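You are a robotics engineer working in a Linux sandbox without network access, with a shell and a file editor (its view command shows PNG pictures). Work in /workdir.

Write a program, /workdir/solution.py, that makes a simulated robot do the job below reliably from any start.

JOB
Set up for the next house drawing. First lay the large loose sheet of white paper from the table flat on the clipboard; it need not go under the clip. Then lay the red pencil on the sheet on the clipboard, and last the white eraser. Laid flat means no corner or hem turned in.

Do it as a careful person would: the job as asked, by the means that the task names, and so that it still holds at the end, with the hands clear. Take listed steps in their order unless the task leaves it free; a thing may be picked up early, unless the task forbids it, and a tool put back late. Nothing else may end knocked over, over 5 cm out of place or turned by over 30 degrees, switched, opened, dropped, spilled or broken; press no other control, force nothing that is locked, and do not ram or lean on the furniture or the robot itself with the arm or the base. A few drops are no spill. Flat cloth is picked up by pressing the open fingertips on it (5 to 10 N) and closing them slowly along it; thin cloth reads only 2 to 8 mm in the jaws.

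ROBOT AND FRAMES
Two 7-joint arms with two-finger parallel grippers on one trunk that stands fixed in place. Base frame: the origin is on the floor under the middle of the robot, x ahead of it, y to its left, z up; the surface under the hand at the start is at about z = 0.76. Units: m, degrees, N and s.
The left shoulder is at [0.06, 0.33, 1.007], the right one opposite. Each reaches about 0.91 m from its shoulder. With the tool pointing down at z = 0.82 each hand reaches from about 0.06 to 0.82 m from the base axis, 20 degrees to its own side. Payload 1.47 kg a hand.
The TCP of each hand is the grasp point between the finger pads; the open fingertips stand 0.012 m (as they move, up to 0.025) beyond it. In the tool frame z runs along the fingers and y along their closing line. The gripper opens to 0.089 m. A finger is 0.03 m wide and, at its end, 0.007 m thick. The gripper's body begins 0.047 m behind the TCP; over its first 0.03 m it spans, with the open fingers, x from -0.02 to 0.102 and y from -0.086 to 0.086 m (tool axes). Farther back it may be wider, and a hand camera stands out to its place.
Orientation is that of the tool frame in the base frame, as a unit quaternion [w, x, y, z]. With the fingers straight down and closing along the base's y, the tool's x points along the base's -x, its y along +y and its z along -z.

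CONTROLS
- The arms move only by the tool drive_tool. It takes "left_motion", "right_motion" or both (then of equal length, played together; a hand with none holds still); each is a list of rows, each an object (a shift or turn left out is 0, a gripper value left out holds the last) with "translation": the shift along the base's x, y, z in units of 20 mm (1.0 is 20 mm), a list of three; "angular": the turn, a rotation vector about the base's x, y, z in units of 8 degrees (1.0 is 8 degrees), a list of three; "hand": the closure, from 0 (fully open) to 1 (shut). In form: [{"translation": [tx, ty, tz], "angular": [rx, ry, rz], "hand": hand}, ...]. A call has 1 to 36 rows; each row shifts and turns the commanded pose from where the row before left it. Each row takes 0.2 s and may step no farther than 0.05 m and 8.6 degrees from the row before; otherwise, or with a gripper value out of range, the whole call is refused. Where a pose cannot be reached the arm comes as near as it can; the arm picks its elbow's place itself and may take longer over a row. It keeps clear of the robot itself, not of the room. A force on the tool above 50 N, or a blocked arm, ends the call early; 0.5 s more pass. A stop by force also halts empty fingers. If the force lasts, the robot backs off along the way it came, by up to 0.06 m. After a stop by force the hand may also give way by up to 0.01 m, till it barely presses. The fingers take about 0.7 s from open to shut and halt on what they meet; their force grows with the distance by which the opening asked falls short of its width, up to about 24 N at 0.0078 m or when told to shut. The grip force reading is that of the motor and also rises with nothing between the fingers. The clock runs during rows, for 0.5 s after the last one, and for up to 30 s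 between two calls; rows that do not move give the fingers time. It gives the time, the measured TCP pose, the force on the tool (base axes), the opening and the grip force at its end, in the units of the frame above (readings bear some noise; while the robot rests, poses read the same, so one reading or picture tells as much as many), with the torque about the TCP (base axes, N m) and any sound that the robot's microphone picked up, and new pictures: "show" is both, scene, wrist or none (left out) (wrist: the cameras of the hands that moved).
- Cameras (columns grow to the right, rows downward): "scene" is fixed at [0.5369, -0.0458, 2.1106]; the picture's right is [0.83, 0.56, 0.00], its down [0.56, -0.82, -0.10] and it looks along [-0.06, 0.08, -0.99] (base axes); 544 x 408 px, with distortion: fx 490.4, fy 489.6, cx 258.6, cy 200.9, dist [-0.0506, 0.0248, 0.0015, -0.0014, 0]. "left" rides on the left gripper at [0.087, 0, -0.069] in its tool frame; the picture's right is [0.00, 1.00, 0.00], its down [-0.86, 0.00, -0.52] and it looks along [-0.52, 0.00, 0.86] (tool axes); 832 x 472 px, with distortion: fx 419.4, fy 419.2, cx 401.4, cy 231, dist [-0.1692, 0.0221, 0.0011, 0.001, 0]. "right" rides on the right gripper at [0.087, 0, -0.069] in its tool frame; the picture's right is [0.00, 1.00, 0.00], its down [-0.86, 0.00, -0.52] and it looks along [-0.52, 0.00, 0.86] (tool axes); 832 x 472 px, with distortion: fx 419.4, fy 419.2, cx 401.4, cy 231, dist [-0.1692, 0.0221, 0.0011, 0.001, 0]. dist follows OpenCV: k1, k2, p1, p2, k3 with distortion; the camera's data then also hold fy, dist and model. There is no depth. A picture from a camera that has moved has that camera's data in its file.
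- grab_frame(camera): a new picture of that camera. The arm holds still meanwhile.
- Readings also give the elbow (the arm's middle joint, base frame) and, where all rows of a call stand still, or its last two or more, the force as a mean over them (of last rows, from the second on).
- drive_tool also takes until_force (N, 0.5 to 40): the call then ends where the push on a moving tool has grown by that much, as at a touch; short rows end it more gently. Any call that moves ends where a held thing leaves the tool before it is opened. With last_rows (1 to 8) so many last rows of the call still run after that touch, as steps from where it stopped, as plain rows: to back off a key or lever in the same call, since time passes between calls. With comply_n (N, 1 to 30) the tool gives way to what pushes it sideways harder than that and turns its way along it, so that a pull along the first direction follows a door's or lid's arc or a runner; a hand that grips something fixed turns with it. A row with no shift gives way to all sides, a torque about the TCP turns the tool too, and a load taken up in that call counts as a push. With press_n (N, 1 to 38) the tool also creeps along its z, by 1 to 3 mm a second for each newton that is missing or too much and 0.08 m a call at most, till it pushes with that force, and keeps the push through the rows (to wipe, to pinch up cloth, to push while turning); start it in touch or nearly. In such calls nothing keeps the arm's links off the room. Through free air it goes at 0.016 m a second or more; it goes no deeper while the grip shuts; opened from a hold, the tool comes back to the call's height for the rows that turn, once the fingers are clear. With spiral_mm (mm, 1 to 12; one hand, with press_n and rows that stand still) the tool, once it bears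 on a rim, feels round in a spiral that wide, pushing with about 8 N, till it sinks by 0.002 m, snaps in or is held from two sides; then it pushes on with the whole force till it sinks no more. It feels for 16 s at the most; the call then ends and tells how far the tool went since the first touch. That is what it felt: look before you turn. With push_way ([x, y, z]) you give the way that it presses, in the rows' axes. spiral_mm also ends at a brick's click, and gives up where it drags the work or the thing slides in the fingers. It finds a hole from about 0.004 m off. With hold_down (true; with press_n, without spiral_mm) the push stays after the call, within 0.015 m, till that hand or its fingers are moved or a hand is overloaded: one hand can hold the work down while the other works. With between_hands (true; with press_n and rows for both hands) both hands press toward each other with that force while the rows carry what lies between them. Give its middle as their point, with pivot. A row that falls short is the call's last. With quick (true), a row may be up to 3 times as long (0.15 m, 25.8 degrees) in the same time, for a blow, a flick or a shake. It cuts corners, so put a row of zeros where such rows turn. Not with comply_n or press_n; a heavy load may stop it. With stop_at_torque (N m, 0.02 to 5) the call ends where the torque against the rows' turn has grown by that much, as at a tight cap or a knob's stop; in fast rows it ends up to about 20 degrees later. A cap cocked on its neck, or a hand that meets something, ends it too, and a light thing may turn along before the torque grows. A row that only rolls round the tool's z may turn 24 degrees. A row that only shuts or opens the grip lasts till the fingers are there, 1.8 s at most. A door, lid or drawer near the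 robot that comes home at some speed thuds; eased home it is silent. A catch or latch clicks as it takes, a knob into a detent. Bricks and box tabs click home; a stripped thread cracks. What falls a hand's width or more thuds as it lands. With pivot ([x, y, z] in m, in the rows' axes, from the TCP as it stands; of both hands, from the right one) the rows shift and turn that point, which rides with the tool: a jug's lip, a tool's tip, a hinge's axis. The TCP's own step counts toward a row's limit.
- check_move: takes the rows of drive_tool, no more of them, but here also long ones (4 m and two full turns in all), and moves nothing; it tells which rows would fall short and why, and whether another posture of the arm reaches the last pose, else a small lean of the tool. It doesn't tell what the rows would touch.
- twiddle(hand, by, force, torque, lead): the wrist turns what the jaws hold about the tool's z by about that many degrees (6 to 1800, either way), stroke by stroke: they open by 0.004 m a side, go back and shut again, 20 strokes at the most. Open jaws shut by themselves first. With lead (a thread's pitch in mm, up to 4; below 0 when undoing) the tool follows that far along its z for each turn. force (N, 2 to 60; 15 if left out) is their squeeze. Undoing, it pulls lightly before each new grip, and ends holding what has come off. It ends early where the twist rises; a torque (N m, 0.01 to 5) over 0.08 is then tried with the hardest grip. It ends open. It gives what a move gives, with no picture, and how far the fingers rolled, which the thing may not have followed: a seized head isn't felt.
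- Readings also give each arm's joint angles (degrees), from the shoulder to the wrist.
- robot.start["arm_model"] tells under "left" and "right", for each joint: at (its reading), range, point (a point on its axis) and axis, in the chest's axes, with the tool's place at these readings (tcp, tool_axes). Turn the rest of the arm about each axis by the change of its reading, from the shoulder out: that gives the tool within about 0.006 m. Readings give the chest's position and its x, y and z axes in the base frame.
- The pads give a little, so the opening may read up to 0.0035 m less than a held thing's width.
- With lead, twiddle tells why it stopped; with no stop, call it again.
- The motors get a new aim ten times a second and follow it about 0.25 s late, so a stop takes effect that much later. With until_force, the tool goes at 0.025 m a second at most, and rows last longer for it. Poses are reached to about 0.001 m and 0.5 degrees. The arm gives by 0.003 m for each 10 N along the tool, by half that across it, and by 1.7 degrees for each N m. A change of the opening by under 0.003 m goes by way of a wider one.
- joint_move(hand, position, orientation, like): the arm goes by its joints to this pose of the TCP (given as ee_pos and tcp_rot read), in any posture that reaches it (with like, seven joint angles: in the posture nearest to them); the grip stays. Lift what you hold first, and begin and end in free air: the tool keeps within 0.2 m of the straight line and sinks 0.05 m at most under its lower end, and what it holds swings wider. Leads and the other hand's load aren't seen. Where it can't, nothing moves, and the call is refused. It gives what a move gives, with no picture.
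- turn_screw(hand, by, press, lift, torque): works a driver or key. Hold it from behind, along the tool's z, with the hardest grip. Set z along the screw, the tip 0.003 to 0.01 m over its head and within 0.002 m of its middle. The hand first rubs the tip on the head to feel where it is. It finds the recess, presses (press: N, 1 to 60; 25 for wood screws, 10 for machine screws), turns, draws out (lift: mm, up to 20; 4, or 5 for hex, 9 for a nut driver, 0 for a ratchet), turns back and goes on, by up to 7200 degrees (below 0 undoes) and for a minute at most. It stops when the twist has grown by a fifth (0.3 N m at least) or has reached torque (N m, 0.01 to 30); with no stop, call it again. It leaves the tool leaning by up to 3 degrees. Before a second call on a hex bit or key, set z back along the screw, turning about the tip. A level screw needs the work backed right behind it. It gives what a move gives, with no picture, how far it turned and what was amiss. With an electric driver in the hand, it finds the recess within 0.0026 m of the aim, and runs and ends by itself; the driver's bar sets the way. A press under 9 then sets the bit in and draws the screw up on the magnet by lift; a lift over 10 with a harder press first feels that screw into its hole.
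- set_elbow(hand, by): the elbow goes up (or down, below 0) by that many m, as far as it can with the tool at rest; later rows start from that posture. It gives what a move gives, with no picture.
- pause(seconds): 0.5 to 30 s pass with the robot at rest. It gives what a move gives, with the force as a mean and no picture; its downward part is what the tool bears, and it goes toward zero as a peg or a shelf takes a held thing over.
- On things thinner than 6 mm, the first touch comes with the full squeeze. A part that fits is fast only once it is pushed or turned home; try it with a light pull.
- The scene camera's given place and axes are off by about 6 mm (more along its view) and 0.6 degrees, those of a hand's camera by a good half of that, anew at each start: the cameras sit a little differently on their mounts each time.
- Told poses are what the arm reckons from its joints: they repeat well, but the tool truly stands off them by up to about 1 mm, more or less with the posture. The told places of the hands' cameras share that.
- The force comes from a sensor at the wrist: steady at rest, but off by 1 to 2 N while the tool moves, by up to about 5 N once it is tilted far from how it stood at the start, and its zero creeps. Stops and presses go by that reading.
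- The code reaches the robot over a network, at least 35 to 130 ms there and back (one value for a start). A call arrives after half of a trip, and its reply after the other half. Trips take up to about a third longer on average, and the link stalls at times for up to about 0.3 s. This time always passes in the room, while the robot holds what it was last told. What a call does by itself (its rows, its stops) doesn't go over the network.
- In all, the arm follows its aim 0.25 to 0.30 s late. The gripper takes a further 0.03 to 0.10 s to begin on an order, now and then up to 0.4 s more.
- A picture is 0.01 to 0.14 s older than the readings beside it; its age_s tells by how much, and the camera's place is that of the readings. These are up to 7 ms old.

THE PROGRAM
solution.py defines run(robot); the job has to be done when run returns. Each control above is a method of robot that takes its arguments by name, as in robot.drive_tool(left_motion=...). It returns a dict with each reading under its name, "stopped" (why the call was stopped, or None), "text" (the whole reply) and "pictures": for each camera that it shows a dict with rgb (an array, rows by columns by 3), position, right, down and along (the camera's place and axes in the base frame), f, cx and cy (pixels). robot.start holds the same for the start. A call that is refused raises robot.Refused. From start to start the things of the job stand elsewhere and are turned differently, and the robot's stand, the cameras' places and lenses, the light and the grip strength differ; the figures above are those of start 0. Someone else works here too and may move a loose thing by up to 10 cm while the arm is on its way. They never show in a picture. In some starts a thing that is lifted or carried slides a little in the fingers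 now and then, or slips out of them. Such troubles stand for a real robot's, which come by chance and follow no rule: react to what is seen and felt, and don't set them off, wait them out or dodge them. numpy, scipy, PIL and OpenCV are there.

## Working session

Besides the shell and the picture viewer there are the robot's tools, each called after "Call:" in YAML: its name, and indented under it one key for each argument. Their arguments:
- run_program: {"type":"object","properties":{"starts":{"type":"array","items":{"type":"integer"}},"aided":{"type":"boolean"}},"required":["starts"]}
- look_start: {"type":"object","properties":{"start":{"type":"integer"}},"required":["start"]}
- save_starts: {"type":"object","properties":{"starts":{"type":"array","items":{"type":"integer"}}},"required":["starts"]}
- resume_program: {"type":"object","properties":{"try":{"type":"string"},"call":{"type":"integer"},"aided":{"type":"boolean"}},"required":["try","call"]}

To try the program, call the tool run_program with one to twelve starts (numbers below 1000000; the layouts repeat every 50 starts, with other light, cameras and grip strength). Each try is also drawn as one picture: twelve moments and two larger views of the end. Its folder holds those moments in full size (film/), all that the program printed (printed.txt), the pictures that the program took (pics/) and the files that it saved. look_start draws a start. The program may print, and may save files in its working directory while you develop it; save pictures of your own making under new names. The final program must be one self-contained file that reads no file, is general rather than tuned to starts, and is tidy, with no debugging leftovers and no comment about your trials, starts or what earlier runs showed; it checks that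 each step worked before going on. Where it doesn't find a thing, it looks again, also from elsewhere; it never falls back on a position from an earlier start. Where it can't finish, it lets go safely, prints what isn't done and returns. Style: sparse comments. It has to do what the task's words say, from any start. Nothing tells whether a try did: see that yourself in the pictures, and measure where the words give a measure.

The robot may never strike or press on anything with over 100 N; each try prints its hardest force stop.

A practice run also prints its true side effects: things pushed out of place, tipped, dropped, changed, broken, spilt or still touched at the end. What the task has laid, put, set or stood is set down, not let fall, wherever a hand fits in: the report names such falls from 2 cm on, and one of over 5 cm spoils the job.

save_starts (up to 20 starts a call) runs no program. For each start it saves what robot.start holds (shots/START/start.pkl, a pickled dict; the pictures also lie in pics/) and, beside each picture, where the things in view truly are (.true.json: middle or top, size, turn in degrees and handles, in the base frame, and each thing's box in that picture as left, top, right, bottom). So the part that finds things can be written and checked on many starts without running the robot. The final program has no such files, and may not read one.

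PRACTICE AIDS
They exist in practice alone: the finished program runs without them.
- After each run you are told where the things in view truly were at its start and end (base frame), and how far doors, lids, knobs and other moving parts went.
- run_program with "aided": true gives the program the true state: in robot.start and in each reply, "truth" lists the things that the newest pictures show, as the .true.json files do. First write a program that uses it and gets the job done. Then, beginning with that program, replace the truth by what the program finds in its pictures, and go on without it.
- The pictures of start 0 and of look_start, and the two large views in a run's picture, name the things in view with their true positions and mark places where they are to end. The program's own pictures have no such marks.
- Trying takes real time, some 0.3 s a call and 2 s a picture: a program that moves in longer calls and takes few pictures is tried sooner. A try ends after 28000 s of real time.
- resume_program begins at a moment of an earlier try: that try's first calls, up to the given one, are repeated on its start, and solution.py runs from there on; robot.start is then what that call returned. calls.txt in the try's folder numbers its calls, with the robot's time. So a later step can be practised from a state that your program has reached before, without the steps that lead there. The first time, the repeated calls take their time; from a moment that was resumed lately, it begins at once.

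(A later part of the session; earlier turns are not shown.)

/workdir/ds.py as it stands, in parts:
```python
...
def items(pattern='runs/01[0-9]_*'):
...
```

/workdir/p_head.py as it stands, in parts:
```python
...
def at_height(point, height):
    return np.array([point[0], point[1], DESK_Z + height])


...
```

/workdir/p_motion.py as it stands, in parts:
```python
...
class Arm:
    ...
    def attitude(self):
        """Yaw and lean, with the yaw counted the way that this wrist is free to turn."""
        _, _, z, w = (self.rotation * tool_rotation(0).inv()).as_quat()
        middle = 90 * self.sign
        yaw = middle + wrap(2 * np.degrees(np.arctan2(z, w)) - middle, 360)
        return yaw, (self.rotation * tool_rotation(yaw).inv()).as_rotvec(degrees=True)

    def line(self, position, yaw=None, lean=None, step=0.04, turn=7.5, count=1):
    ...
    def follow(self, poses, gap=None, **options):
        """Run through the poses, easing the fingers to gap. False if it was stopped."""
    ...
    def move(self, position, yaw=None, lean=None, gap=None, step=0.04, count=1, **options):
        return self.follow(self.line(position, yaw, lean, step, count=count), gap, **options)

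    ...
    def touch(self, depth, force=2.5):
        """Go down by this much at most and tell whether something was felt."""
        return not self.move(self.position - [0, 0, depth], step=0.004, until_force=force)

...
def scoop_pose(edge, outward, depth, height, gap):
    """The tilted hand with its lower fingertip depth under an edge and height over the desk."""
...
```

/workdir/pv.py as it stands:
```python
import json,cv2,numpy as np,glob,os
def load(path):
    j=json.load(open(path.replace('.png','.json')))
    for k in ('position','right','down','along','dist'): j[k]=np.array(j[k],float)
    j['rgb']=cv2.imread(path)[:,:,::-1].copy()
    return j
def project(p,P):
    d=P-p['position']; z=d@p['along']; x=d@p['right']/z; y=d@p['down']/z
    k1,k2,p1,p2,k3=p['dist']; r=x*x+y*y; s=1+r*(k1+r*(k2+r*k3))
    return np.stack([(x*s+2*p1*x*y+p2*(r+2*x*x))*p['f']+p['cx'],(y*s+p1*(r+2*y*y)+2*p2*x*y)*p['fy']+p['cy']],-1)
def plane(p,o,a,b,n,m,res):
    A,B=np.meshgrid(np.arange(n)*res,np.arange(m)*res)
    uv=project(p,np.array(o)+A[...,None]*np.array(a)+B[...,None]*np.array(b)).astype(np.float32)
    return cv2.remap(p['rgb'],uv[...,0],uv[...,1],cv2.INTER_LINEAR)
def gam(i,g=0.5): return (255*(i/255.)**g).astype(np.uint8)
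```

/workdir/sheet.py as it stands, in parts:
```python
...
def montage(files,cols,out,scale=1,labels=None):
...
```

```bash
cd /workdir; python3 - <<'E'
import json
for n in (98,113):
    t=json.load(open(f'runs/015_start9/truth_{n:03d}.json'))['truth']
    for o in t:
        if o['name'] in('scrap paper sheet','eraser','two B pencil','clipboard'): print(n,o)
E
cat > solution.py <<'E'
import sys; sys.path.insert(0,'/workdir')
import numpy as np, main as M
def run(robot):
    a=M.Arm(robot,'left')
    def rep(tag):
        t={o['name']:o for o in a.state['truth'] if 'centre' in o}
        s=t.get('scrap paper sheet',{}); e=t.get('eraser',{})
        print(tag,a.state['time'],a.position,a.state['left_force'],a.gap,'S',s.get('centre'),s.get('top_z'),'E',e.get('centre'),e.get('size'),e.get('yaw'),{k:v for k,v in e.items() if k not in('centre','size','yaw','name','box')})
    a.state=robot.drive_tool(left_motion=[{}],show='wrist'); rep('s')
    a.move(M.at_height(a.position,0.040),show='wrist'); rep('a')
    for i in range(11):
        a.move(a.position*[1,1,0]+[0,0,0.799-0.001*i],show='wrist' if i%3==0 else 'none'); rep(i)
E
```

```text
98 {'name': 'scrap paper sheet', 'centre': [0.487, 0.06, 0.764], 'corners': [[0.657, -0.004, 0.763], [0.603, 0.199, 0.763], [0.316, 0.123, 0.768], [0.37, -0.08, 0.77]], 'top_z': 0.771, 'own_corners': [[0.316, 0.123, 0.768], [0.37, -0.08, 0.77], [0.657, -0.004, 0.763], [0.603, 0.199, 0.763]], 'lies_open': 1.0}
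98 {'name': 'clipboard', 'top': [0.484, 0.055, 0.763], 'size': [0.296, 0.21], 'yaw': 16.0}
98 {'name': 'two B pencil', 'centre': [0.498, 0.031, 0.767], 'size': [0.122, 0.008, 0.007], 'yaw': 14.0, 'tilt': 0, 'foot_top_z': [0.763, 0.77]}
98 {'name': 'eraser', 'centre': [0.296, 0.401, 0.766], 'size': [0.042, 0.02, 0.012], 'yaw': 142.0, 'tilt': 0, 'foot_top_z': [0.76, 0.772]}
98 {'name': 'clipboard', 'centre': [0.46, 0.052, 0.764], 'size': [0.348, 0.232, 0.009], 'yaw': 16.0, 'tilt': 0, 'foot_top_z': [0.76, 0.769]}
113 {'name': 'scrap paper sheet', 'centre': [0.493, 0.039, 0.764], 'corners': [[0.665, -0.02, 0.763], [0.605, 0.182, 0.763], [0.321, 0.097, 0.771], [0.381, -0.104, 0.766]], 'top_z': 0.771, 'own_corners': [[0.321, 0.097, 0.771], [0.381, -0.104, 0.766], [0.665, -0.02, 0.763], [0.605, 0.182, 0.763]], 'lies_open': 1.0}
113 {'name': 'clipboard', 'top': [0.484, 0.055, 0.763], 'size': [0.296, 0.21], 'yaw': 16.0}
113 {'name': 'two B pencil', 'centre': [0.505, 0.012, 0.767], 'size': [0.122, 0.008, 0.007], 'yaw': 16.0, 'tilt': 0, 'foot_top_z': [0.763, 0.77]}
113 {'name': 'eraser', 'centre': [0.476, 0.096, 0.769], 'size': [0.042, 0.02, 0.012], 'yaw': 15.0, 'tilt': 0, 'foot_top_z': [0.763, 0.775]}
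113 {'name': 'clipboard', 'centre': [0.46, 0.052, 0.764], 'size': [0.348, 0.232, 0.009], 'yaw': 16.0, 'tilt': 0, 'foot_top_z': [0.76, 0.769]}
```

Call:
resume_program:
  try: "015_start9"
  call: 106
  aided: true

```text
start 9: the program ran to its end; ended at 192 s after 13 calls; force stops 0; side effects: eraser is still touched; scrap sheet is still touched; picture: runs/016_start9/film.png
truly, at the start (base frame, m): scrap paper sheet middle [0.428, -0.237, 0.76], its own corners [[0.319, -0.383, 0.76], [0.529, -0.388, 0.76], [0.537, -0.092, 0.76], [0.327, -0.086, 0.76]], 100% lying open; clipboard top [0.483, 0.055, 0.763], turned 16.0 degrees; two B pencil middle [0.414, 0.331, 0.764], turned -18.0 degrees; eraser middle [0.296, 0.401, 0.766], turned 142.0 degrees; lamp head middle [0.55, 0.614, 1.061], turned to 0.0 degrees (shut -25.0, open 20.0); wire clip middle [0.35, 0.021, 0.765], turned to -0.8 degrees (shut -1.0, open 75.0); pencil pot middle [0.592, 0.307, 0.81], turned -90.0 degrees; clipboard middle [0.46, 0.052, 0.764], turned 16.0 degrees; lamp switch middle [0.518, 0.607, 0.793], turned to 10.0 degrees (shut -10.0, open 10.0)
truly, at the end (base frame, m): scrap paper sheet middle [0.487, 0.055, 0.765], its own corners [[0.318, 0.118, 0.782], [0.37, -0.085, 0.765], [0.657, -0.009, 0.763], [0.604, 0.194, 0.763]], 100% lying open; clipboard top [0.484, 0.055, 0.763], turned 16.0 degrees; two B pencil middle [0.498, 0.025, 0.767], turned 15.0 degrees; eraser middle [0.476, 0.096, 0.769], turned 15.0 degrees; clipboard middle [0.46, 0.052, 0.764], turned 16.0 degrees; wire clip middle [0.35, 0.021, 0.765], turned to -0.8 degrees (shut -1.0, open 75.0); pencil pot middle [0.592, 0.307, 0.81], turned -90.0 degrees; long ruler middle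 [0.723, 0.01, 0.761], turned 88.0 degrees; art brush middle [0.785, -0.02, 0.765], turned -87.0 degrees; hard pencil middle [0.485, -0.5, 0.764], turned -8.0 degrees; soft pencil middle [0.48, -0.535, 0.764], turned 3.0 degrees; ink pad middle [0.827, 0.19, 0.767], turned -90.0 degrees; broad set square middle [0.758, 0.369, 0.761], turned -82.0 degrees; sponge middle [0.885, 0.02, 0.776]; colour pencil middle [0.675, -0.435, 0.764], turned 1.0 degrees; colour pencil middle [0.685, -0.4, 0.764], turned -2.0 degrees
truly, parts that move: lamp head turns from -25 (shut) to 20 (open) degrees: 0 at the start, 0 to 0 on the way, 0 at the end; wire clip turns from -1 (shut) to 75 (open) degrees: -0.8 at the start, -0.8 to -0.8 on the way, -0.8 at the end; lamp switch turns from -10 (shut) to 10 (open) degrees: 10 at the start, 10 to 10 on the way, 10 at the end; shavings drawer slides from 0 (shut) to 50 (open) mm: 0 at the start, 0 to 0 on the way, 0 at the end; ink pad lid turns from 0 (shut) to 172 (open) degrees: 172 at the start, 172 to 172 on the way, 172 at the end
s 182.4 [0.4756 0.0967 0.8073] [0.1, -0.1, 0.1] 0.0201 S [0.487, 0.06, 0.764] 0.771 E [0.476, 0.097, 0.786] [0.042, 0.02, 0.012] 15.0 {'tilt': 0, 'foot_top_z': [0.779, 0.792]}
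a 183.2 [0.476  0.0966 0.7997] [0.0, 0.0, -0.1] 0.0201 S [0.487, 0.06, 0.764] 0.771 E [0.476, 0.097, 0.778] [0.042, 0.02, 0.012] 15.0 {'tilt': 0, 'foot_top_z': [0.771, 0.784]}
0 184.0 [0.476  0.0967 0.8   ] [0.1, 0.0, 0.0] 0.0201 S [0.487, 0.06, 0.764] 0.771 E [0.476, 0.097, 0.778] [0.042, 0.02, 0.012] 15.0 {'tilt': 0, 'foot_top_z': [0.772, 0.784]}
1 184.8 [0.4761 0.0966 0.7979] [0.1, 0.1, 0.2] 0.0201 S [0.487, 0.06, 0.764] 0.771 E [0.476, 0.096, 0.776] [0.042, 0.02, 0.012] 15.0 {'tilt': 0, 'foot_top_z': [0.77, 0.782]}
2 185.6 [0.4759 0.0965 0.7967] [0.1, 0.2, 0.4] 0.0201 S [0.487, 0.06, 0.764] 0.771 E [0.476, 0.096, 0.775] [0.042, 0.02, 0.012] 15.0 {'tilt': 0, 'foot_top_z': [0.769, 0.781]}
3 186.4 [0.476  0.0967 0.7958] [0.2, 0.1, 0.0] 0.0201 S [0.487, 0.06, 0.764] 0.771 E [0.476, 0.096, 0.774] [0.042, 0.02, 0.012] 15.0 {'tilt': 0, 'foot_top_z': [0.768, 0.78]}
4 187.2 [0.476  0.0964 0.7945] [0.4, 0.3, -0.1] 0.0201 S [0.487, 0.06, 0.764] 0.771 E [0.476, 0.096, 0.773] [0.042, 0.02, 0.012] 15.0 {'tilt': 0, 'foot_top_z': [0.766, 0.779]}
5 188.0 [0.476  0.0965 0.7946] [0.3, 0.0, 0.1] 0.0201 S [0.487, 0.06, 0.764] 0.771 E [0.476, 0.096, 0.773] [0.042, 0.02, 0.012] 15.0 {'tilt': 0, 'foot_top_z': [0.767, 0.779]}
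6 188.8 [0.476  0.0965 0.7923] [0.1, 0.1, 0.1] 0.0201 S [0.487, 0.06, 0.764] 0.771 E [0.476, 0.096, 0.771] [0.042, 0.02, 0.012] 15.0 {'tilt': 0, 'foot_top_z': [0.764, 0.777]}
7 189.6 [0.476  0.0966 0.7924] [0.4, 0.2, -0.1] 0.0201 S [0.487, 0.06, 0.764] 0.771 E [0.476, 0.096, 0.771] [0.042, 0.02, 0.012] 15.0 {'tilt': 0, 'foot_top_z': [0.764, 0.777]}
8 190.4 [0.4762 0.0965 0.7914] [0.2, 0.1, -0.2] 0.0201 S [0.487, 0.059, 0.764] 0.771 E [0.476, 0.096, 0.77] [0.042, 0.02, 0.012] 15.0 {'tilt': 0, 'foot_top_z': [0.763, 0.776]}
9 191.2 [0.4763 0.0963 0.791 ] [-0.1, 1.2, 2.9] 0.0201 S [0.488, 0.054, 0.764] 0.771 E [0.476, 0.096, 0.769] [0.042, 0.02, 0.012] 15.0 {'tilt': 0, 'foot_top_z': [0.763, 0.775]}
10 191.9 [0.4769 0.0957 0.7909] [0.4, 1.1, 8.9] 0.0201 S [0.487, 0.055, 0.765] 0.783 E [0.476, 0.096, 0.769] [0.042, 0.02, 0.012] 15.0 {'tilt': 0, 'foot_top_z': [0.763, 0.775]}
```

```bash
cd /workdir; cat > solution.py <<'E'
import sys; sys.path.insert(0,'/workdir')
import numpy as np, main as M
def run(robot):
    a=M.Arm(robot,'left')
    def rep(tag):
        t={o['name']:o for o in a.state['truth'] if 'centre' in o}
        s=t.get('scrap paper sheet',{}); e=t.get('eraser',{})
        print(tag,a.state['time'],a.position,a.state['left_force'],a.gap,'S',s.get('centre'),s.get('top_z'),'E',e.get('centre'),(a.state['stopped'] or '')[:100])
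    a.state=robot.drive_tool(left_motion=[{}],show='wrist'); rep('s')
    for step,f in ((0.001,0.7),(0.001,0.7),(0.0015,1.0),(0.0015,1.0),(0.002,1.5),(0.0007,0.5)):
        a.move(M.at_height(a.position,0.040)); 
        p=a.line(M.at_height(a.position,0.027),step=step)
        p.append((p[-1][0]+[0,0,0.002],p[-1][1]))
        a.follow(p,until_force=f,last_rows=1); rep((step,f))
E
```

```text
(no output)
```

Call:
resume_program:
  try: "015_start9"
  call: 106
  aided: true

```text
start 9: the program ran to its end; ended at 205 s after 13 calls; force stops 0; side effects: eraser is still touched; picture: runs/017_start9/film.png
truly, at the start (base frame, m): scrap paper sheet middle [0.428, -0.237, 0.76], its own corners [[0.319, -0.383, 0.76], [0.529, -0.388, 0.76], [0.537, -0.092, 0.76], [0.327, -0.086, 0.76]], 100% lying open; clipboard top [0.483, 0.055, 0.763], turned 16.0 degrees; two B pencil middle [0.414, 0.331, 0.764], turned -18.0 degrees; eraser middle [0.296, 0.401, 0.766], turned 142.0 degrees; lamp head middle [0.55, 0.614, 1.061], turned to 0.0 degrees (shut -25.0, open 20.0); wire clip middle [0.35, 0.021, 0.765], turned to -0.8 degrees (shut -1.0, open 75.0); pencil pot middle [0.592, 0.307, 0.81], turned -90.0 degrees; clipboard middle [0.46, 0.052, 0.764], turned 16.0 degrees; lamp switch middle [0.518, 0.607, 0.793], turned to 10.0 degrees (shut -10.0, open 10.0)
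truly, at the end (base frame, m): scrap paper sheet middle [0.485, 0.048, 0.764], its own corners [[0.313, 0.107, 0.77], [0.372, -0.094, 0.768], [0.657, -0.011, 0.763], [0.598, 0.191, 0.763]], 100% lying open; clipboard top [0.484, 0.055, 0.763], turned 16.0 degrees; two B pencil middle [0.498, 0.02, 0.767], turned 15.0 degrees; eraser middle [0.475, 0.097, 0.771], turned 15.0 degrees; clipboard middle [0.46, 0.052, 0.764], turned 16.0 degrees; wire clip middle [0.35, 0.021, 0.765], turned to -0.8 degrees (shut -1.0, open 75.0); pencil pot middle [0.592, 0.307, 0.81], turned -90.0 degrees; long ruler middle [0.723, 0.01, 0.761], turned 88.0 degrees; art brush middle [0.785, -0.02, 0.765], turned -87.0 degrees; hard pencil middle [0.485, -0.5, 0.764], turned -8.0 degrees; soft pencil middle [0.48, -0.535, 0.764], turned 3.0 degrees; ink pad middle [0.827, 0.19, 0.767], turned -90.0 degrees; broad set square middle [0.758, 0.369, 0.761], turned -82.0 degrees; sponge middle [0.885, 0.02, 0.776]; colour pencil middle [0.675, -0.435, 0.764], turned 1.0 degrees; colour pencil middle [0.685, -0.4, 0.764], turned -2.0 degrees
truly, parts that move: lamp head turns from -25 (shut) to 20 (open) degrees: 0 at the start, 0 to 0 on the way, 0 at the end; wire clip turns from -1 (shut) to 75 (open) degrees: -0.8 at the start, -0.8 to -0.8 on the way, -0.8 at the end; lamp switch turns from -10 (shut) to 10 (open) degrees: 10 at the start, 10 to 10 on the way, 10 at the end
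s 182.4 [0.4757 0.0966 0.807 ] [0.1, -0.1, 0.1] 0.0201 S [0.487, 0.06, 0.764] 0.771 E [0.475, 0.096, 0.783] 
(0.001, 0.7) 186.6 [0.4762 0.0964 0.7956] [0.3, 0.0, 0.0] 0.0201 S [0.487, 0.057, 0.764] 0.771 E [0.476, 0.096, 0.771] 
(0.001, 0.7) 190.3 [0.476  0.0961 0.7956] [0.1, 0.1, -0.2] 0.0201 S [0.485, 0.058, 0.764] 0.772 E [0.476, 0.096, 0.771] 
(0.0015, 1.0) 193.8 [0.476  0.0963 0.7955] [0.2, 0.3, 0.1] 0.0201 S [0.483, 0.064, 0.764] 0.772 E [0.476, 0.096, 0.771] 
(0.0015, 1.0) 197.1 [0.476  0.0965 0.7958] [0.2, 0.0, -0.1] 0.0201 S [0.485, 0.055, 0.764] 0.772 E [0.476, 0.096, 0.772] 
(0.002, 1.5) 200.3 [0.4763 0.0965 0.7955] [0.2, 0.1, -0.2] 0.0201 S [0.484, 0.055, 0.764] 0.772 E [0.476, 0.096, 0.771] 
(0.0007, 0.5) 204.7 [0.4759 0.0965 0.7954] [0.0, -0.1, -0.3] 0.0201 S [0.485, 0.048, 0.764] 0.772 E [0.475, 0.097, 0.771]
```

```bash
cd /workdir; grep -n '' runs/015_start4/log.txt | sed -n '66,118p' | cut -c1-170
```

```text
66:      >> scrap paper sheet [0.529, -0.009, 0.768]  0.791 1.0
67:54 99.0 lay_sheet/carry_sheet l p[0.5096, 0.1332, 0.8029] F[0.8, -0.5, 0.3] g0.0204 ez1.08 j7 -160.3   
68:55 100.4 lay_sheet/carry_sheet l p[0.5096, 0.1634, 0.8076] F[0.8, -0.7, 0.5] g0.0204 ez1.07 j7 -160.4   
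69:56 101.9 lay_sheet/carry_sheet/rise l p[0.51, 0.1637, 0.9198] F[0.7, -1.0, 0.3] g0.0204 ez1.11 j7 -154.2   
70:57 104.1 lay_sheet/locate/look/look l p[0.4714, -0.0007, 1.1158] F[-0.3, -0.1, 0.6] g0.0884 ez1.23 j7 -122.9   
71:58 lay_sheet/locate/look/look/view grab_frame {'camera': 'left'}
72:   ?  clipboard [ 0.473 -0.09 ] -0.8 s0.28 err [-61. -55.] -90.8
73:59 106.4 lay_sheet/locate/look/look l p[0.4554, 0.0004, 1.1081] F[0.1, 0.6, 0.9] g0.0884 ez1.22 j7 -121.9   
74:60 lay_sheet/locate/look/look/view grab_frame {'camera': 'left'}
75:   ?  clipboard NONE 
76:61 108.5 lay_sheet/locate/look/look l p[0.4724, 0.0005, 1.1148] F[0.0, 0.3, 0.7] g0.0884 ez1.23 j7 -122.9   
77:62 lay_sheet/locate/look/look/view grab_frame {'camera': 'left'}
78:   ?  sheet [ 0.529 -0.012] 88.7 s0.85 err [ 1. -1.] -0.4
79:63 112.7 lay_sheet/ready_sheet/press/reach r p[0.486, -0.1293, 0.9529] F[0.2, -0.9, 0.1] g0.0863 ez1.27 j7 -133.5  SHORT 
80:64 113.7 lay_sheet/ready_sheet/press/reach r p[0.4862, -0.1296, 0.9529] F[-0.1, -0.2, 0.0] g0.0863 ez1.27 j7 -133.5  SHORT 
81:65 114.6 lay_sheet/locate/look/look l p[0.4548, -0.0002, 1.1082] F[1.0, 0.6, 0.2] g0.0884 ez1.22 j7 -121.7   
82:66 lay_sheet/locate/look/look/view grab_frame {'camera': 'left'}
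83:   ?  clipboard NONE 
84:67 117.6 lay_sheet/locate/look/look r p[0.3773, -0.2397, 1.0307] F[-0.5, -0.2, 0.0] g0.0863 ez1.25 j7 -136.9   
85:68 lay_sheet/locate/look/look/view grab_frame {'camera': 'right'}
86:   ?  clipboard NONE 
87:69 120.8 lay_sheet/locate/look/look l p[0.4, 0.2789, 1.1181] F[0.1, 0.5, 0.7] g0.0884 ez1.25 j7 -141.4   
88:70 lay_sheet/locate/look/look/view grab_frame {'camera': 'left'}
89:   ?  clipboard NONE 
90:71 124.2 lay_sheet/locate/look/look l p[0.4022, 0.0007, 1.1164] F[0.6, 0.2, 0.2] g0.0884 ez1.25 j7 -120.8   
91:72 lay_sheet/locate/look/look/view grab_frame {'camera': 'left'}
92:   ?  clipboard NONE 
93:73 127.1 lay_sheet/locate/look/look r p[0.4018, -0.3204, 1.1177] F[-0.4, -0.4, -0.3] g0.0863 ez1.25 j7 -147.9   
94:74 lay_sheet/locate/look/look/view grab_frame {'camera': 'right'}
95:   ?  clipboard [ 0.538 -0.036] 88.4 s0.79 err [ 4. -1.] -1.6
96:75 129.5 lay_sheet/locate/look/look l p[0.4728, 0.0005, 1.1162] F[0.4, 0.6, 0.0] g0.0884 ez1.24 j7 -124.9   
97:76 lay_sheet/locate/look/look/view grab_frame {'camera': 'left'}
98:   ?  clipboard NONE 
99:77 lay_sheet/locate/look/look/view grab_frame {'camera': 'left'}
100:   ?  sheet [ 0.53  -0.012] 88.8 s0.84 err [ 1. -1.] -0.3
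101:78 133.5 lay_sheet/nudge_sheet/press/reach l p[0.5285, -0.0126, 0.9105] F[0.0, -0.1, 0.2] g0.0884 ez1.22 j7 -97.5   
102:79 134.7 lay_sheet/nudge_sheet/press/reach l p[0.5305, -0.0116, 0.8304] F[-0.2, -0.2, 0.9] g0.0884 ez1.20 j7 -94.0   
103:80 137.6 lay_sheet/nudge_sheet/press/touch l p[0.5307, -0.0111, 0.7898] F[-0.4, 0.0, 0.5] g0.0884 ez1.18 j7 -92.4   
104:81 139.4 lay_sheet/nudge_sheet/press/touch l p[0.5314, -0.011, 0.7763] F[0.3, 0.1, 1.0] g0.0888 ez1.17 j7 -92.0 STOP stopped in row 6 (left hand): the force on the to
105:82 140.4 lay_sheet/nudge_sheet/press l p[0.531, -0.0114, 0.7761] F[0.6, 0.4, 3.3] g0.0888 ez1.17 j7 -91.9   
106:83 141.7 lay_sheet/nudge_sheet/glide l p[0.5403, -0.0116, 0.7761] F[-0.9, 0.4, 3.9] g0.0888 ez1.17 j7 -92.8   
107:      >> scrap paper sheet [0.538, -0.011, 0.766]  0.777 1.0
108:84 143.3 lay_sheet/nudge_sheet/rise l p[0.5398, -0.0105, 0.9079] F[0.0, 0.1, 0.4] g0.0884 ez1.22 j7 -98.6   
109:85 145.2 lay_sheet/locate/look/look l p[0.4727, -0.0, 1.1159] F[0.7, 0.4, -0.2] g0.0884 ez1.24 j7 -125.4   
110:86 lay_sheet/locate/look/look/view grab_frame {'camera': 'left'}
111:   ?  clipboard NONE 
112:87 147.9 lay_sheet/locate/look/look l p[0.443, -0.0002, 1.03] F[0.1, 0.6, 0.4] g0.0884 ez1.24 j7 -123.1   
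113:88 lay_sheet/locate/look/look/view grab_frame {'camera': 'left'}
114:   ?  clipboard NONE 
115:89 151.8 lay_sheet/locate/look/look l p[0.4022, 0.2786, 1.118] F[0.5, 0.5, 0.3] g0.0884 ez1.26 j7 -144.6   
116:90 lay_sheet/locate/look/look/view grab_frame {'camera': 'left'}
117:   ?  clipboard [ 0.534 -0.033] 89.3 s0.82 
118:91 156.1 lay_sheet/locate/look/look l p[0.4712, 0.0015, 1.1151] F[0.2, 0.1, 0.5] g0.0884 ez1.24 j7 -125.2   
```

```bash
cd /workdir; ls runs/015_start4/pics | head -70 | tr '\n' ' '; cat show.py; cat sheet.py; cat ev.py; cat ds.py
```

```text
000_left.json 000_left.png 000_right.json 000_right.png 000_scene.json 000_scene.png 002_right.json 002_right.png 004_right.json 004_right.png 007_left.json 007_left.png 009_left.json 009_left.png 011_left.json 011_left.png 014_left.json 014_left.png 016_right.json 016_right.png 034_left.json 034_left.png 039_left.json 039_left.png 041_right.json 041_right.png 050_left.json 050_left.png 072_left.json 072_left.png 074_left.json 074_left.png 077_left.json 077_left.png 082_left.json 082_left.png 084_right.json 084_right.png 087_left.json 087_left.png 089_left.json 089_left.png 091_right.json 091_right.png 094_left.json 094_left.png 095_left.json 095_left.png 106_left.json 106_left.png 108_left.json 108_left.png 111_left.json 111_left.png 113_left.json 113_left.png 114_left.json 114_left.png 117_left.json 117_left.png 120_left.json 120_left.png 132_left.json 132_left.png 135_left.json 135_left.png 138_left.json 138_left.png 152_left.json 152_left.png import sys,cv2,numpy as np
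from pv import *; from sheet import montage
from ev import ns,View
names=sys.argv[1].split(','); ims=[]
for f in sys.argv[2:]:
    p=load('runs/'+f); v=View(p); im=gam(p['rgb'],0.7)[:,:,::-1].copy()
    for n,c in zip(names,[(0,0,255),(0,255,0),(255,0,0),(0,255,255)]):
        s=getattr(v,n)
        if s:
            for q in project(p,np.insert(s.outline(),2,0.762,-1)): cv2.circle(im,tuple(q.round().astype(int).tolist()),1,c,-1)
    ims.append(im)
montage(ims,2 if len(ims)<5 else 3,'v/a.png',0.8 if len(ims)<5 else 0.62,sys.argv[2:])
import sys,cv2,numpy as np
def montage(files,cols,out,scale=1,labels=None):
    ims=[cv2.imread(f) if isinstance(f,str) else f for f in files]
    ims=[cv2.resize(i,None,fx=scale,fy=scale,interpolation=cv2.INTER_AREA if scale<1 else cv2.INTER_CUBIC) for i in ims]
    h=max(i.shape[0] for i in ims);w=max(i.shape[1] for i in ims)
    rows=(len(ims)+cols-1)//cols
    M=np.zeros((rows*h,cols*w,3),np.uint8)
    for k,i in enumerate(ims):
        i=i.copy()
        if labels: cv2.putText(i,str(labels[k]),(5,20),0,0.6,(0,255,255),2)
        M[k//cols*h:k//cols*h+i.shape[0],k%cols*w:k%cols*w+i.shape[1]]=i
    cv2.imwrite(out,M)
import sys,time,numpy as np
from multiprocessing import Pool
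import cv2; cv2.setNumThreads(1)
from ds import *; from pv import load,project
ns={}; exec(open('p_head.py').read()+open('p_vision.py').read(),ns)
View=ns['View']; wrap=ns['wrap']
def visible(v,s):
    return np.isfinite(v.read(v.blue,s.outline(),0)).mean()
def one(a):
    f,t,names=a; v=View(load(f)); out=[]
    for n in names:
        t0=time.time(); s=getattr(v,n); dt=time.time()-t0; g=A.true_shape(n,t)
        vis=visible(v,g) if g else 0
        e=(s.centre-g.centre) if s and g else None
        da=wrap(s.angle-g.angle,360 if n=='clipboard' and CLIP else 180) if s and g else None
        out.append((f,n,vis,s.score if s else None,e,da,dt,s.centre if s else None,round(v.range,2)))
    return out
CLIP='clip' in sys.argv
if __name__=='__main__':
    names=sys.argv[1].split(','); D=all_items()
    if len(sys.argv)>2 and sys.argv[2].isdigit(): D=D[::int(sys.argv[2])]
    pat=[a[1:] for a in sys.argv if a.startswith('@')]
    if pat: D=[d for d in D if any(p in d[0] for p in pat)]
    with Pool(2) as P: R=sum(P.map(one,[(f,t,names) for f,t in D]),[])
    for n in names:
        r=[x for x in R if x[1]==n]
        tol={'pencil':0.016,'pot':0.02,'lamp':0.025}.get(n,0.014); at={'pencil':5,'eraser':10,'pot':999,'lamp':999}.get(n,2.5)
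        ok=[x for x in r if x[4] is not None and np.linalg.norm(x[4])<tol and abs(x[5])<at]
        bad=[x for x in r if x[3] is not None and not any(x is y for y in ok)]
        miss=[x for x in r if x[3] is None and x[2]>0.85]
        print(f"== {n}: ok {len(ok)} bad {len(bad)} miss {len(miss)} time {np.mean([x[6] for x in r]):.2f}")
        if ok:
            E=np.array([x[4] for x in ok])*1000
            print('  rms',np.sqrt((E**2).mean(0)).round(1),'max',np.abs(E).max(0).round(1),'ang max',np.max([abs(x[5]) for x in ok]).round(1),'score pct',np.percentile([x[3] for x in ok],[0,5,25,50]).round(2),'full-vis min',np.min([x[3] for x in ok if x[2]>0.95] or [0]).round(2))
        for x in bad[:12]: print('  BAD',x[0][5:],'vis %.2f'%x[2],'score %.2f'%x[3],x[7].round(3),None if x[4] is None else ((x[4]*1000).round(0),round(x[5],1)),x[8])
        for x in miss[:12]: print('  MISS',x[0][5:],'vis %.2f'%x[2],x[8])
import glob,json,os,numpy as np
from pv import load
import aided as A
def items(pattern='runs/01[0-9]_*'):
    for r in sorted(glob.glob(pattern)):
        ts=sorted(glob.glob(r+'/truth_*.json'))
        ps=[f for f in sorted(glob.glob(r+'/pics/*.png')) if not os.path.basename(f).startswith('000') and 'scene' not in f]
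        if len(ps)!=len(ts): continue
        T=[A.T(json.load(open(t))) for t in ts]
        for i,f in enumerate(ps):
            t={}
            for j in sorted(range(len(T)),key=lambda j:-abs(j-i)-0.5*(j<i)): t.update(T[j])
            yield f,t
def all_items():
    return list(items('runs/0[1-9][0-9]_*'))+list(items('runs/[1-9][0-9][0-9]_*'))
```

```bash
cd /workdir; python3 show.py sheet,clipboard 015_start4/pics/072_left.png 015_start4/pics/082_left.png 015_start4/pics/108_left.png 015_start4/pics/091_right.png; time python3 ev.py sheet,clipboard,pot,lamp clip @015_
```

```text
== sheet: ok 76 bad 0 miss 1 time 0.62
  rms [3.7 3.2] max [8.4 9.2] ang max 0.6 score pct [0.68 0.72 0.8  0.85] full-vis min 0.8
  MISS 015_start9/pics/038_left.png vis 0.90 0.45
== clipboard: ok 64 bad 1 miss 12 time 0.63
  rms [3.3 3.5] max [6.8 9.5] ang max 1.6 score pct [0.59 0.63 0.69 0.74] full-vis min 0.61
  BAD 015_start4/pics/072_left.png vis 0.94 score 0.28 [ 0.473 -0.09 ] (array([-61., -55.]), np.float64(89.2)) 0.47
  MISS 015_start4/pics/009_left.png vis 1.00 0.52
  MISS 015_start4/pics/074_left.png vis 0.86 0.45
  MISS 015_start4/pics/077_left.png vis 0.94 0.47
  MISS 015_start4/pics/082_left.png vis 0.86 0.45
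  MISS 015_start4/pics/094_left.png vis 0.94 0.47
  MISS 015_start4/pics/095_left.png vis 0.94 0.47
  MISS 015_start4/pics/106_left.png vis 0.94 0.47
  MISS 015_start4/pics/113_left.png vis 0.94 0.47
  MISS 015_start4/pics/114_left.png vis 0.94 0.47
  MISS 015_start4/pics/152_left.png vis 0.94 0.47
  MISS 015_start4/pics/174_left.png vis 0.94 0.47
  MISS 015_start4/pics/175_left.png vis 0.94 0.47
== pot: ok 11 bad 0 miss 16 time 0.03
  rms [2.7 3.9] max [ 7.2 10.4] ang max 0.0 score pct [0.55 0.63 0.85 0.87] full-vis min 0.71
  MISS 015_start24/pics/004_right.png vis 1.00 0.48
  MISS 015_start24/pics/016_right.png vis 1.00 0.45
  MISS 015_start24/pics/115_left.png vis 1.00 0.45
  MISS 015_start4/pics/004_right.png vis 1.00 0.48
  MISS 015_start4/pics/007_left.png vis 1.00 0.48
  MISS 015_start4/pics/016_right.png vis 1.00 0.45
  MISS 015_start4/pics/041_right.png vis 1.00 0.45
  MISS 015_start4/pics/084_right.png vis 1.00 0.37
  MISS 015_start4/pics/091_right.png vis 1.00 0.46
  MISS 015_start4/pics/120_left.png vis 1.00 0.24
  MISS 015_start4/pics/157_left.png vis 1.00 0.24
  MISS 015_start9/pics/010_left.png vis 1.00 0.48
== lamp: ok 9 bad 0 miss 37 time 0.01
  rms [ 4.4 10.8] max [ 8.4 24.2] ang max 0.0 score pct [0.56 0.63 0.84 0.88] full-vis min 0.56
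  MISS 015_start24/pics/014_left.png vis 1.00 0.45
  MISS 015_start24/pics/034_left.png vis 1.00 0.45
  MISS 015_start24/pics/038_left.png vis 1.00 0.45
  MISS 015_start24/pics/048_left.png vis 1.00 0.45
  MISS 015_start24/pics/070_left.png vis 1.00 0.45
  MISS 015_start24/pics/071_left.png vis 1.00 0.45
  MISS 015_start24/pics/082_left.png vis 1.00 0.45
  MISS 015_start24/pics/083_left.png vis 1.00 0.45
  MISS 015_start24/pics/112_left.png vis 1.00 0.45
  MISS 015_start24/pics/113_left.png vis 1.00 0.45
  MISS 015_start24/pics/136_left.png vis 1.00 0.45
  MISS 015_start24/pics/137_left.png vis 1.00 0.45
real	1m4.641s
user	2m3.497s
sys	0m0.618s
```

View /workdir/v/a.png

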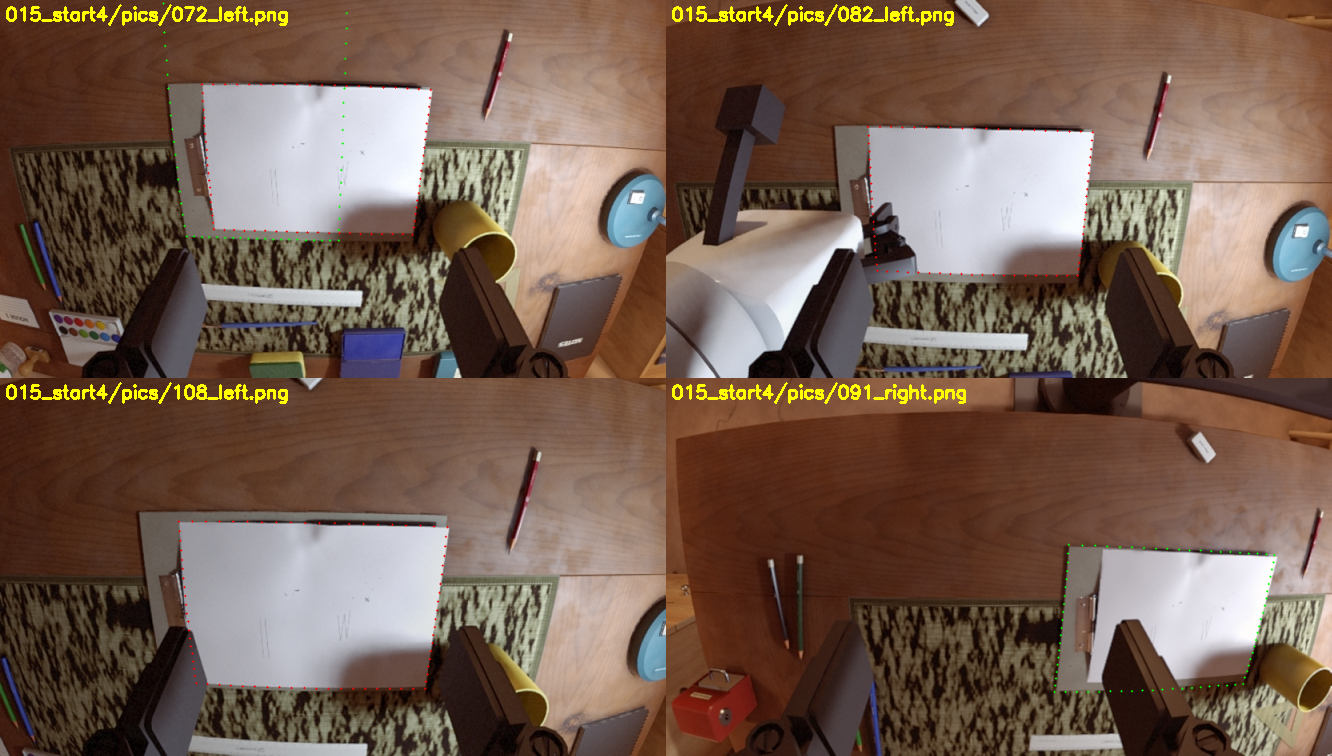

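```bash
cd /workdir; cat > solution.py <<'E'
import sys; sys.path.insert(0,'/workdir')
import numpy as np, main as M
def run(robot):
    a=M.Arm(robot,'right')
    def rep(tag):
        t={o['name']:o for o in a.state['truth'] if 'centre' in o}
        s=t.get('scrap paper sheet',{})
        print(tag,a.state['time'],a.position,a.state['right_force'],a.gap,'S',s.get('centre'),s.get('top_z'),s.get('lies_open'),[c[2] for c in s.get('own_corners',[])],(a.state['stopped'] or '')[:100])
    a.state=robot.drive_tool(right_motion=[{}],show='both'); rep('s')
    p=a.position
    for g in (0.083,0.080,0.076,0.072):
        a.move(a.position, gap=g, count=6, press_n=4, hold_down=True,show='both'); rep(g); robot.grab_frame(camera='left')
        a.move(a.position, gap=M.FULL_GAP, count=6, press_n=4, hold_down=True,show='both'); rep('open')
        a.move(M.at_height(p,0.07),show='both'); rep('up'); robot.grab_frame(camera='left')
        a.move(M.at_height(p,0.03)); a.touch(0.025); a.move(a.position,count=2,press_n=4)
E
```

```text
(no output)
```

Call:
resume_program:
  try: "015_start4"
  call: 41
  aided: true

```text
start 4: the program ran to its end; ended at 108 s after 33 calls; force stops 0; side effects: scrap sheet is still touched; picture: runs/018_start4/film.png
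truly, at the start (base frame, m): scrap paper sheet middle [0.48, -0.34, 0.76], its own corners [[0.374, -0.488, 0.76], [0.583, -0.49, 0.76], [0.587, -0.193, 0.76], [0.377, -0.191, 0.76]], 100% lying open; clipboard top [0.538, -0.012, 0.763], turned 90.0 degrees; two B pencil middle [0.407, 0.232, 0.764], turned -11.0 degrees; eraser middle [0.273, -0.019, 0.766], turned 44.0 degrees; pencil pot middle [0.624, 0.207, 0.81], turned -90.0 degrees; wire clip middle [0.532, -0.15, 0.766], turned to -0.8 degrees (shut -1.0, open 75.0); clipboard middle [0.534, -0.035, 0.764], turned 90.0 degrees; lamp switch middle [0.568, 0.507, 0.793], turned to 10.0 degrees (shut -10.0, open 10.0); broad set square middle [0.79, 0.269, 0.761], turned -82.0 degrees
truly, at the end (base frame, m): scrap paper sheet middle [0.48, -0.388, 0.76], its own corners [[0.373, -0.535, 0.76], [0.583, -0.538, 0.76], [0.587, -0.241, 0.76], [0.377, -0.238, 0.76]], 100% lying open; clipboard top [0.538, -0.012, 0.763], turned 90.0 degrees; two B pencil middle [0.407, 0.232, 0.764], turned -11.0 degrees; eraser middle [0.273, -0.019, 0.766], turned 44.0 degrees; hard pencil middle [0.517, -0.6, 0.764], turned -8.0 degrees; wire clip middle [0.532, -0.15, 0.765], turned to -0.8 degrees (shut -1.0, open 75.0); soft pencil middle [0.512, -0.635, 0.764], turned 3.0 degrees; colour pencil middle [0.717, -0.5, 0.764], turned -2.0 degrees; colour pencil middle [0.707, -0.535, 0.764], turned 1.0 degrees; clipboard middle [0.534, -0.035, 0.764], turned 90.0 degrees; pencil pot middle [0.624, 0.207, 0.81], turned -90.0 degrees; paint box middle [0.858, -0.46, 0.766], turned -90.0 degrees; long ruler middle [0.755, -0.09, 0.761], turned 88.0 degrees; shavings drawer middle [0.666, -0.765, 0.781], slid to 0.0 (shut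 0.0, open 0.05); art brush middle [0.817, -0.12, 0.765], turned -87.0 degrees
truly, parts that move: wire clip turns from -1 (shut) to 75 (open) degrees: -0.8 at the start, -0.8 to -0.8 on the way, -0.8 at the end; lamp switch turns from -10 (shut) to 10 (open) degrees: 10 at the start, 10 to 10 on the way, 10 at the end; ink pad lid turns from 0 (shut) to 172 (open) degrees: 172 at the start, 172 to 172 on the way, 172 at the end; shavings drawer slides from 0 (shut) to 50 (open) mm: 0 at the start, 0 to 0 on the way, 0 at the end
s 72.6 [ 0.4553 -0.3885  0.773 ] [-0.7, -0.4, 5.7] 0.0888 S [0.481, -0.388, 0.76] 0.76 1.0 [0.76, 0.76, 0.76, 0.76] 
0.083 74.0 [ 0.455  -0.3887  0.7742] [-0.4, -0.6, 0.7] 0.086 S [0.48, -0.389, 0.76] 0.76 1.0 [0.76, 0.76, 0.76, 0.76] stopped in row 3 (right hand): the held thing left the tool; the commanded pose is now the measured 
open 76.0 [ 0.4561 -0.3888  0.7737] [-1.5, -1.1, 5.0] 0.0868 S [0.48, -0.388, 0.76] 0.76 1.0 [0.76, 0.76, 0.76, 0.76] 
up 77.0 [ 0.4542 -0.3885  0.8294] [-0.1, -0.3, 0.4] 0.0888 S [0.48, -0.388, 0.76] 0.76 1.0 [0.76, 0.76, 0.76, 0.76] 
0.08 83.4 [ 0.4565 -0.3882  0.7763] [-0.1, -0.1, 4.2] 0.0804 S [0.48, -0.388, 0.765] 0.778 0.99 [0.766, 0.76, 0.76, 0.763] 
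open 85.4 [ 0.4557 -0.3883  0.7733] [0.0, -0.5, 3.0] 0.088 S [0.479, -0.388, 0.76] 0.76 1.0 [0.76, 0.76, 0.76, 0.76] 
up 86.4 [ 0.4549 -0.3885  0.8285] [-0.3, -0.1, 0.3] 0.088 S [0.479, -0.388, 0.76] 0.76 1.0 [0.76, 0.76, 0.76, 0.76] 
0.076 92.4 [ 0.4567 -0.3888  0.7777] [0.6, -0.7, 5.3] 0.076 S [0.477, -0.388, 0.766] 0.782 0.97 [0.764, 0.76, 0.76, 0.763] 
open 94.4 [ 0.4557 -0.3888  0.774 ] [0.2, -0.5, 2.7] 0.0868 S [0.481, -0.388, 0.76] 0.761 1.0 [0.76, 0.76, 0.76, 0.76] 
up 95.5 [ 0.4548 -0.3888  0.8279] [0.0, -0.5, -1.0] 0.0863 S [0.481, -0.388, 0.76] 0.762 1.0 [0.76, 0.76, 0.76, 0.76] 
0.072 101.3 [ 0.4571 -0.3885  0.7786] [0.1, -0.1, 7.7] 0.0732 S [0.479, -0.388, 0.766] 0.782 0.97 [0.766, 0.76, 0.76, 0.763] 
open 103.3 [ 0.4561 -0.3876  0.7732] [-0.1, -0.3, 0.9] 0.0888 S [0.48, -0.388, 0.76] 0.763 1.0 [0.76, 0.76, 0.76, 0.76] 
up 104.4 [ 0.4544 -0.3894  0.8292] [0.2, -0.6, -0.2] 0.0888 S [0.48, -0.388, 0.76] 0.765 1.0 [0.76, 0.76, 0.76, 0.76]
```

```bash
cd /workdir; ls runs/018_start4/pics/*left.png; python3 - <<'E'
import glob,cv2
from sheet import montage
fs=sorted(glob.glob('runs/018_start4/pics/*left.png'))[-8:]
ims=[cv2.imread(f)[60:330,0:330] for f in fs]
montage(ims,4,'v/a.png',1.1,[f[-12:] for f in fs])
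E
```

```text
runs/018_start4/pics/051_left.png
runs/018_start4/pics/054_left.png
runs/018_start4/pics/057_left.png
runs/018_start4/pics/062_left.png
runs/018_start4/pics/065_left.png
runs/018_start4/pics/070_left.png
runs/018_start4/pics/073_left.png
runs/018_start4/pics/078_left.png
runs/018_start4/pics/081_left.png
```

View /workdir/v/a.png

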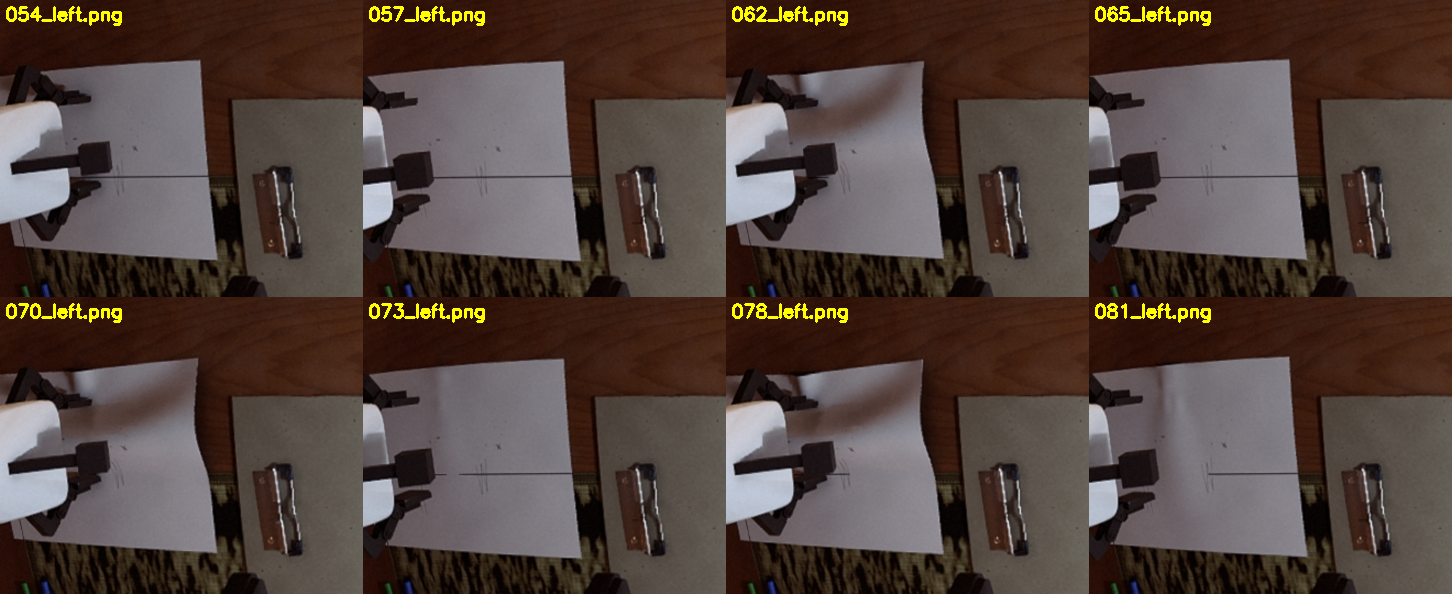

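```bash
cd /workdir; cat > solution.py <<'E'
import sys; sys.path.insert(0,'/workdir')
import numpy as np, main as M
def run(robot):
    a=M.Arm(robot,'right'); l=M.Arm(robot,'left')
    def rep(tag):
        t={o['name']:o for o in a.state['truth'] if 'centre' in o}
        s=t.get('scrap paper sheet',{})
        print(tag,a.state['time'],a.position,a.state['right_force'],a.gap,'S',s.get('centre'),s.get('top_z'),s.get('lies_open'),[c[2] for c in s.get('own_corners',[])],(a.state['stopped'] or '')[:100])
    a.state=robot.drive_tool(right_motion=[{}],show='both'); rep('s')
    p=a.position; yaw=a.attitude()[0]
    edge=np.array([0.482,-0.240])
    a.move(M.at_height(p,0.05))
    l.move(*M.scoop_pose(edge,89,-0.06,0.12,0.045),gap=0.089)
    l.move(*M.scoop_pose(edge+[0.05,0],89,-0.06,0.04,0.045),gap=0.089)
    for d,g in ((0.15,0.080),(0.11,0.080),(0.19,0.080),(0.15,0.078),(0.15,0.075)):
        a.move(M.at_height(edge-[0,d],0.03)); a.touch(0.025); a.move(a.position,count=2,press_n=4)
        a.move(a.position, gap=g, count=4, press_n=4, hold_down=True); rep((d,g)); robot.grab_frame(camera='left')
        a.move(a.position, gap=M.FULL_GAP, count=4, press_n=4, hold_down=True)
        a.move(M.at_height(a.position,0.04),gap=M.FULL_GAP); rep('up')
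E
```

```text
(no output)
```

Call:
resume_program:
  try: "015_start4"
  call: 41
  aided: true

```text
start 4: the program ran to its end; ended at 120 s after 39 calls; force stops 0; side effects: none; picture: runs/019_start4/film.png
truly, at the start (base frame, m): scrap paper sheet middle [0.48, -0.34, 0.76], its own corners [[0.374, -0.488, 0.76], [0.583, -0.49, 0.76], [0.587, -0.193, 0.76], [0.377, -0.191, 0.76]], 100% lying open; clipboard top [0.538, -0.012, 0.763], turned 90.0 degrees; two B pencil middle [0.407, 0.232, 0.764], turned -11.0 degrees; eraser middle [0.273, -0.019, 0.766], turned 44.0 degrees; pencil pot middle [0.624, 0.207, 0.81], turned -90.0 degrees; wire clip middle [0.532, -0.15, 0.766], turned to -0.8 degrees (shut -1.0, open 75.0); clipboard middle [0.534, -0.035, 0.764], turned 90.0 degrees; lamp switch middle [0.568, 0.507, 0.793], turned to 10.0 degrees (shut -10.0, open 10.0); broad set square middle [0.79, 0.269, 0.761], turned -82.0 degrees
truly, at the end (base frame, m): scrap paper sheet middle [0.485, -0.386, 0.76], its own corners [[0.378, -0.534, 0.76], [0.588, -0.536, 0.76], [0.591, -0.239, 0.76], [0.381, -0.237, 0.76]], 100% lying open; clipboard top [0.538, -0.012, 0.763], turned 90.0 degrees; two B pencil middle [0.407, 0.232, 0.764], turned -11.0 degrees; eraser middle [0.273, -0.019, 0.766], turned 44.0 degrees; wire clip middle [0.532, -0.15, 0.765], turned to -0.8 degrees (shut -1.0, open 75.0); clipboard middle [0.534, -0.035, 0.764], turned 90.0 degrees; hard pencil middle [0.517, -0.6, 0.764], turned -8.0 degrees; soft pencil middle [0.512, -0.635, 0.764], turned 3.0 degrees; long ruler middle [0.755, -0.09, 0.761], turned 88.0 degrees; colour pencil middle [0.717, -0.5, 0.764], turned -2.0 degrees; colour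 pencil middle [0.707, -0.535, 0.764], turned 1.0 degrees; art brush middle [0.817, -0.12, 0.765], turned -87.0 degrees; paint box middle [0.858, -0.46, 0.766], turned -90.0 degrees; tumbler middle [0.902, -0.3, 0.806], turned -90.0 degrees; pencil pot middle [0.624, 0.207, 0.81], turned -90.0 degrees; shavings drawer middle [0.666, -0.765, 0.781], slid to 0.0 (shut 0.0, open 0.05)
truly, parts that move: wire clip turns from -1 (shut) to 75 (open) degrees: -0.8 at the start, -0.8 to -0.8 on the way, -0.8 at the end; lamp switch turns from -10 (shut) to 10 (open) degrees: 10 at the start, 10 to 10 on the way, 10 at the end; shavings drawer slides from 0 (shut) to 50 (open) mm: 0 at the start, 0 to 0 on the way, 0 at the end
s 72.6 [ 0.4553 -0.3885  0.773 ] [-0.7, -0.4, 5.7] 0.0888 S [0.481, -0.388, 0.76] 0.76 1.0 [0.76, 0.76, 0.76, 0.76] 
(0.15, 0.08) 83.2 [ 0.483  -0.3897  0.776 ] [-0.5, -0.3, 5.8] 0.0812 S [0.482, -0.388, 0.765] 0.78 0.99 [0.76, 0.76, 0.76, 0.76] 
up 86.2 [ 0.4817 -0.3901  0.7988] [-0.2, -0.5, -0.5] 0.0888 S [0.481, -0.388, 0.76] 0.76 1.0 [0.76, 0.76, 0.76, 0.76] 
(0.11, 0.08) 91.9 [ 0.4834 -0.3487  0.7762] [-0.7, -0.5, 7.4] 0.0808 S [0.483, -0.387, 0.765] 0.781 0.99 [0.76, 0.76, 0.76, 0.76] 
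up 94.5 [ 0.482  -0.35    0.7982] [0.0, -0.4, 0.1] 0.0888 S [0.482, -0.387, 0.76] 0.76 1.0 [0.76, 0.76, 0.76, 0.76] 
(0.19, 0.08) 100.5 [ 0.4834 -0.4296  0.7762] [-0.5, 0.1, 5.3] 0.0808 S [0.483, -0.387, 0.765] 0.78 0.99 [0.76, 0.76, 0.76, 0.76] 
up 103.6 [ 0.4822 -0.4296  0.7995] [0.0, -0.1, 0.3] 0.0888 S [0.483, -0.387, 0.76] 0.76 1.0 [0.76, 0.76, 0.76, 0.76] 
(0.15, 0.078) 109.1 [ 0.4836 -0.3898  0.7767] [-0.8, -0.5, 6.3] 0.0788 S [0.485, -0.386, 0.765] 0.781 0.97 [0.76, 0.76, 0.76, 0.76] 
up 111.6 [ 0.4821 -0.3898  0.7979] [0.1, -0.2, -0.5] 0.0868 S [0.485, -0.386, 0.76] 0.76 1.0 [0.76, 0.76, 0.76, 0.76] 
(0.15, 0.075) 117.0 [ 0.4837 -0.3893  0.7783] [-0.3, -0.5, 8.2] 0.074 S [0.484, -0.386, 0.766] 0.781 0.97 [0.761, 0.76, 0.76, 0.76] 
up 119.6 [ 0.4814 -0.39    0.7988] [-0.1, -0.4, -0.5] 0.0888 S [0.485, -0.386, 0.76] 0.764 1.0 [0.76, 0.76, 0.76, 0.76]
```

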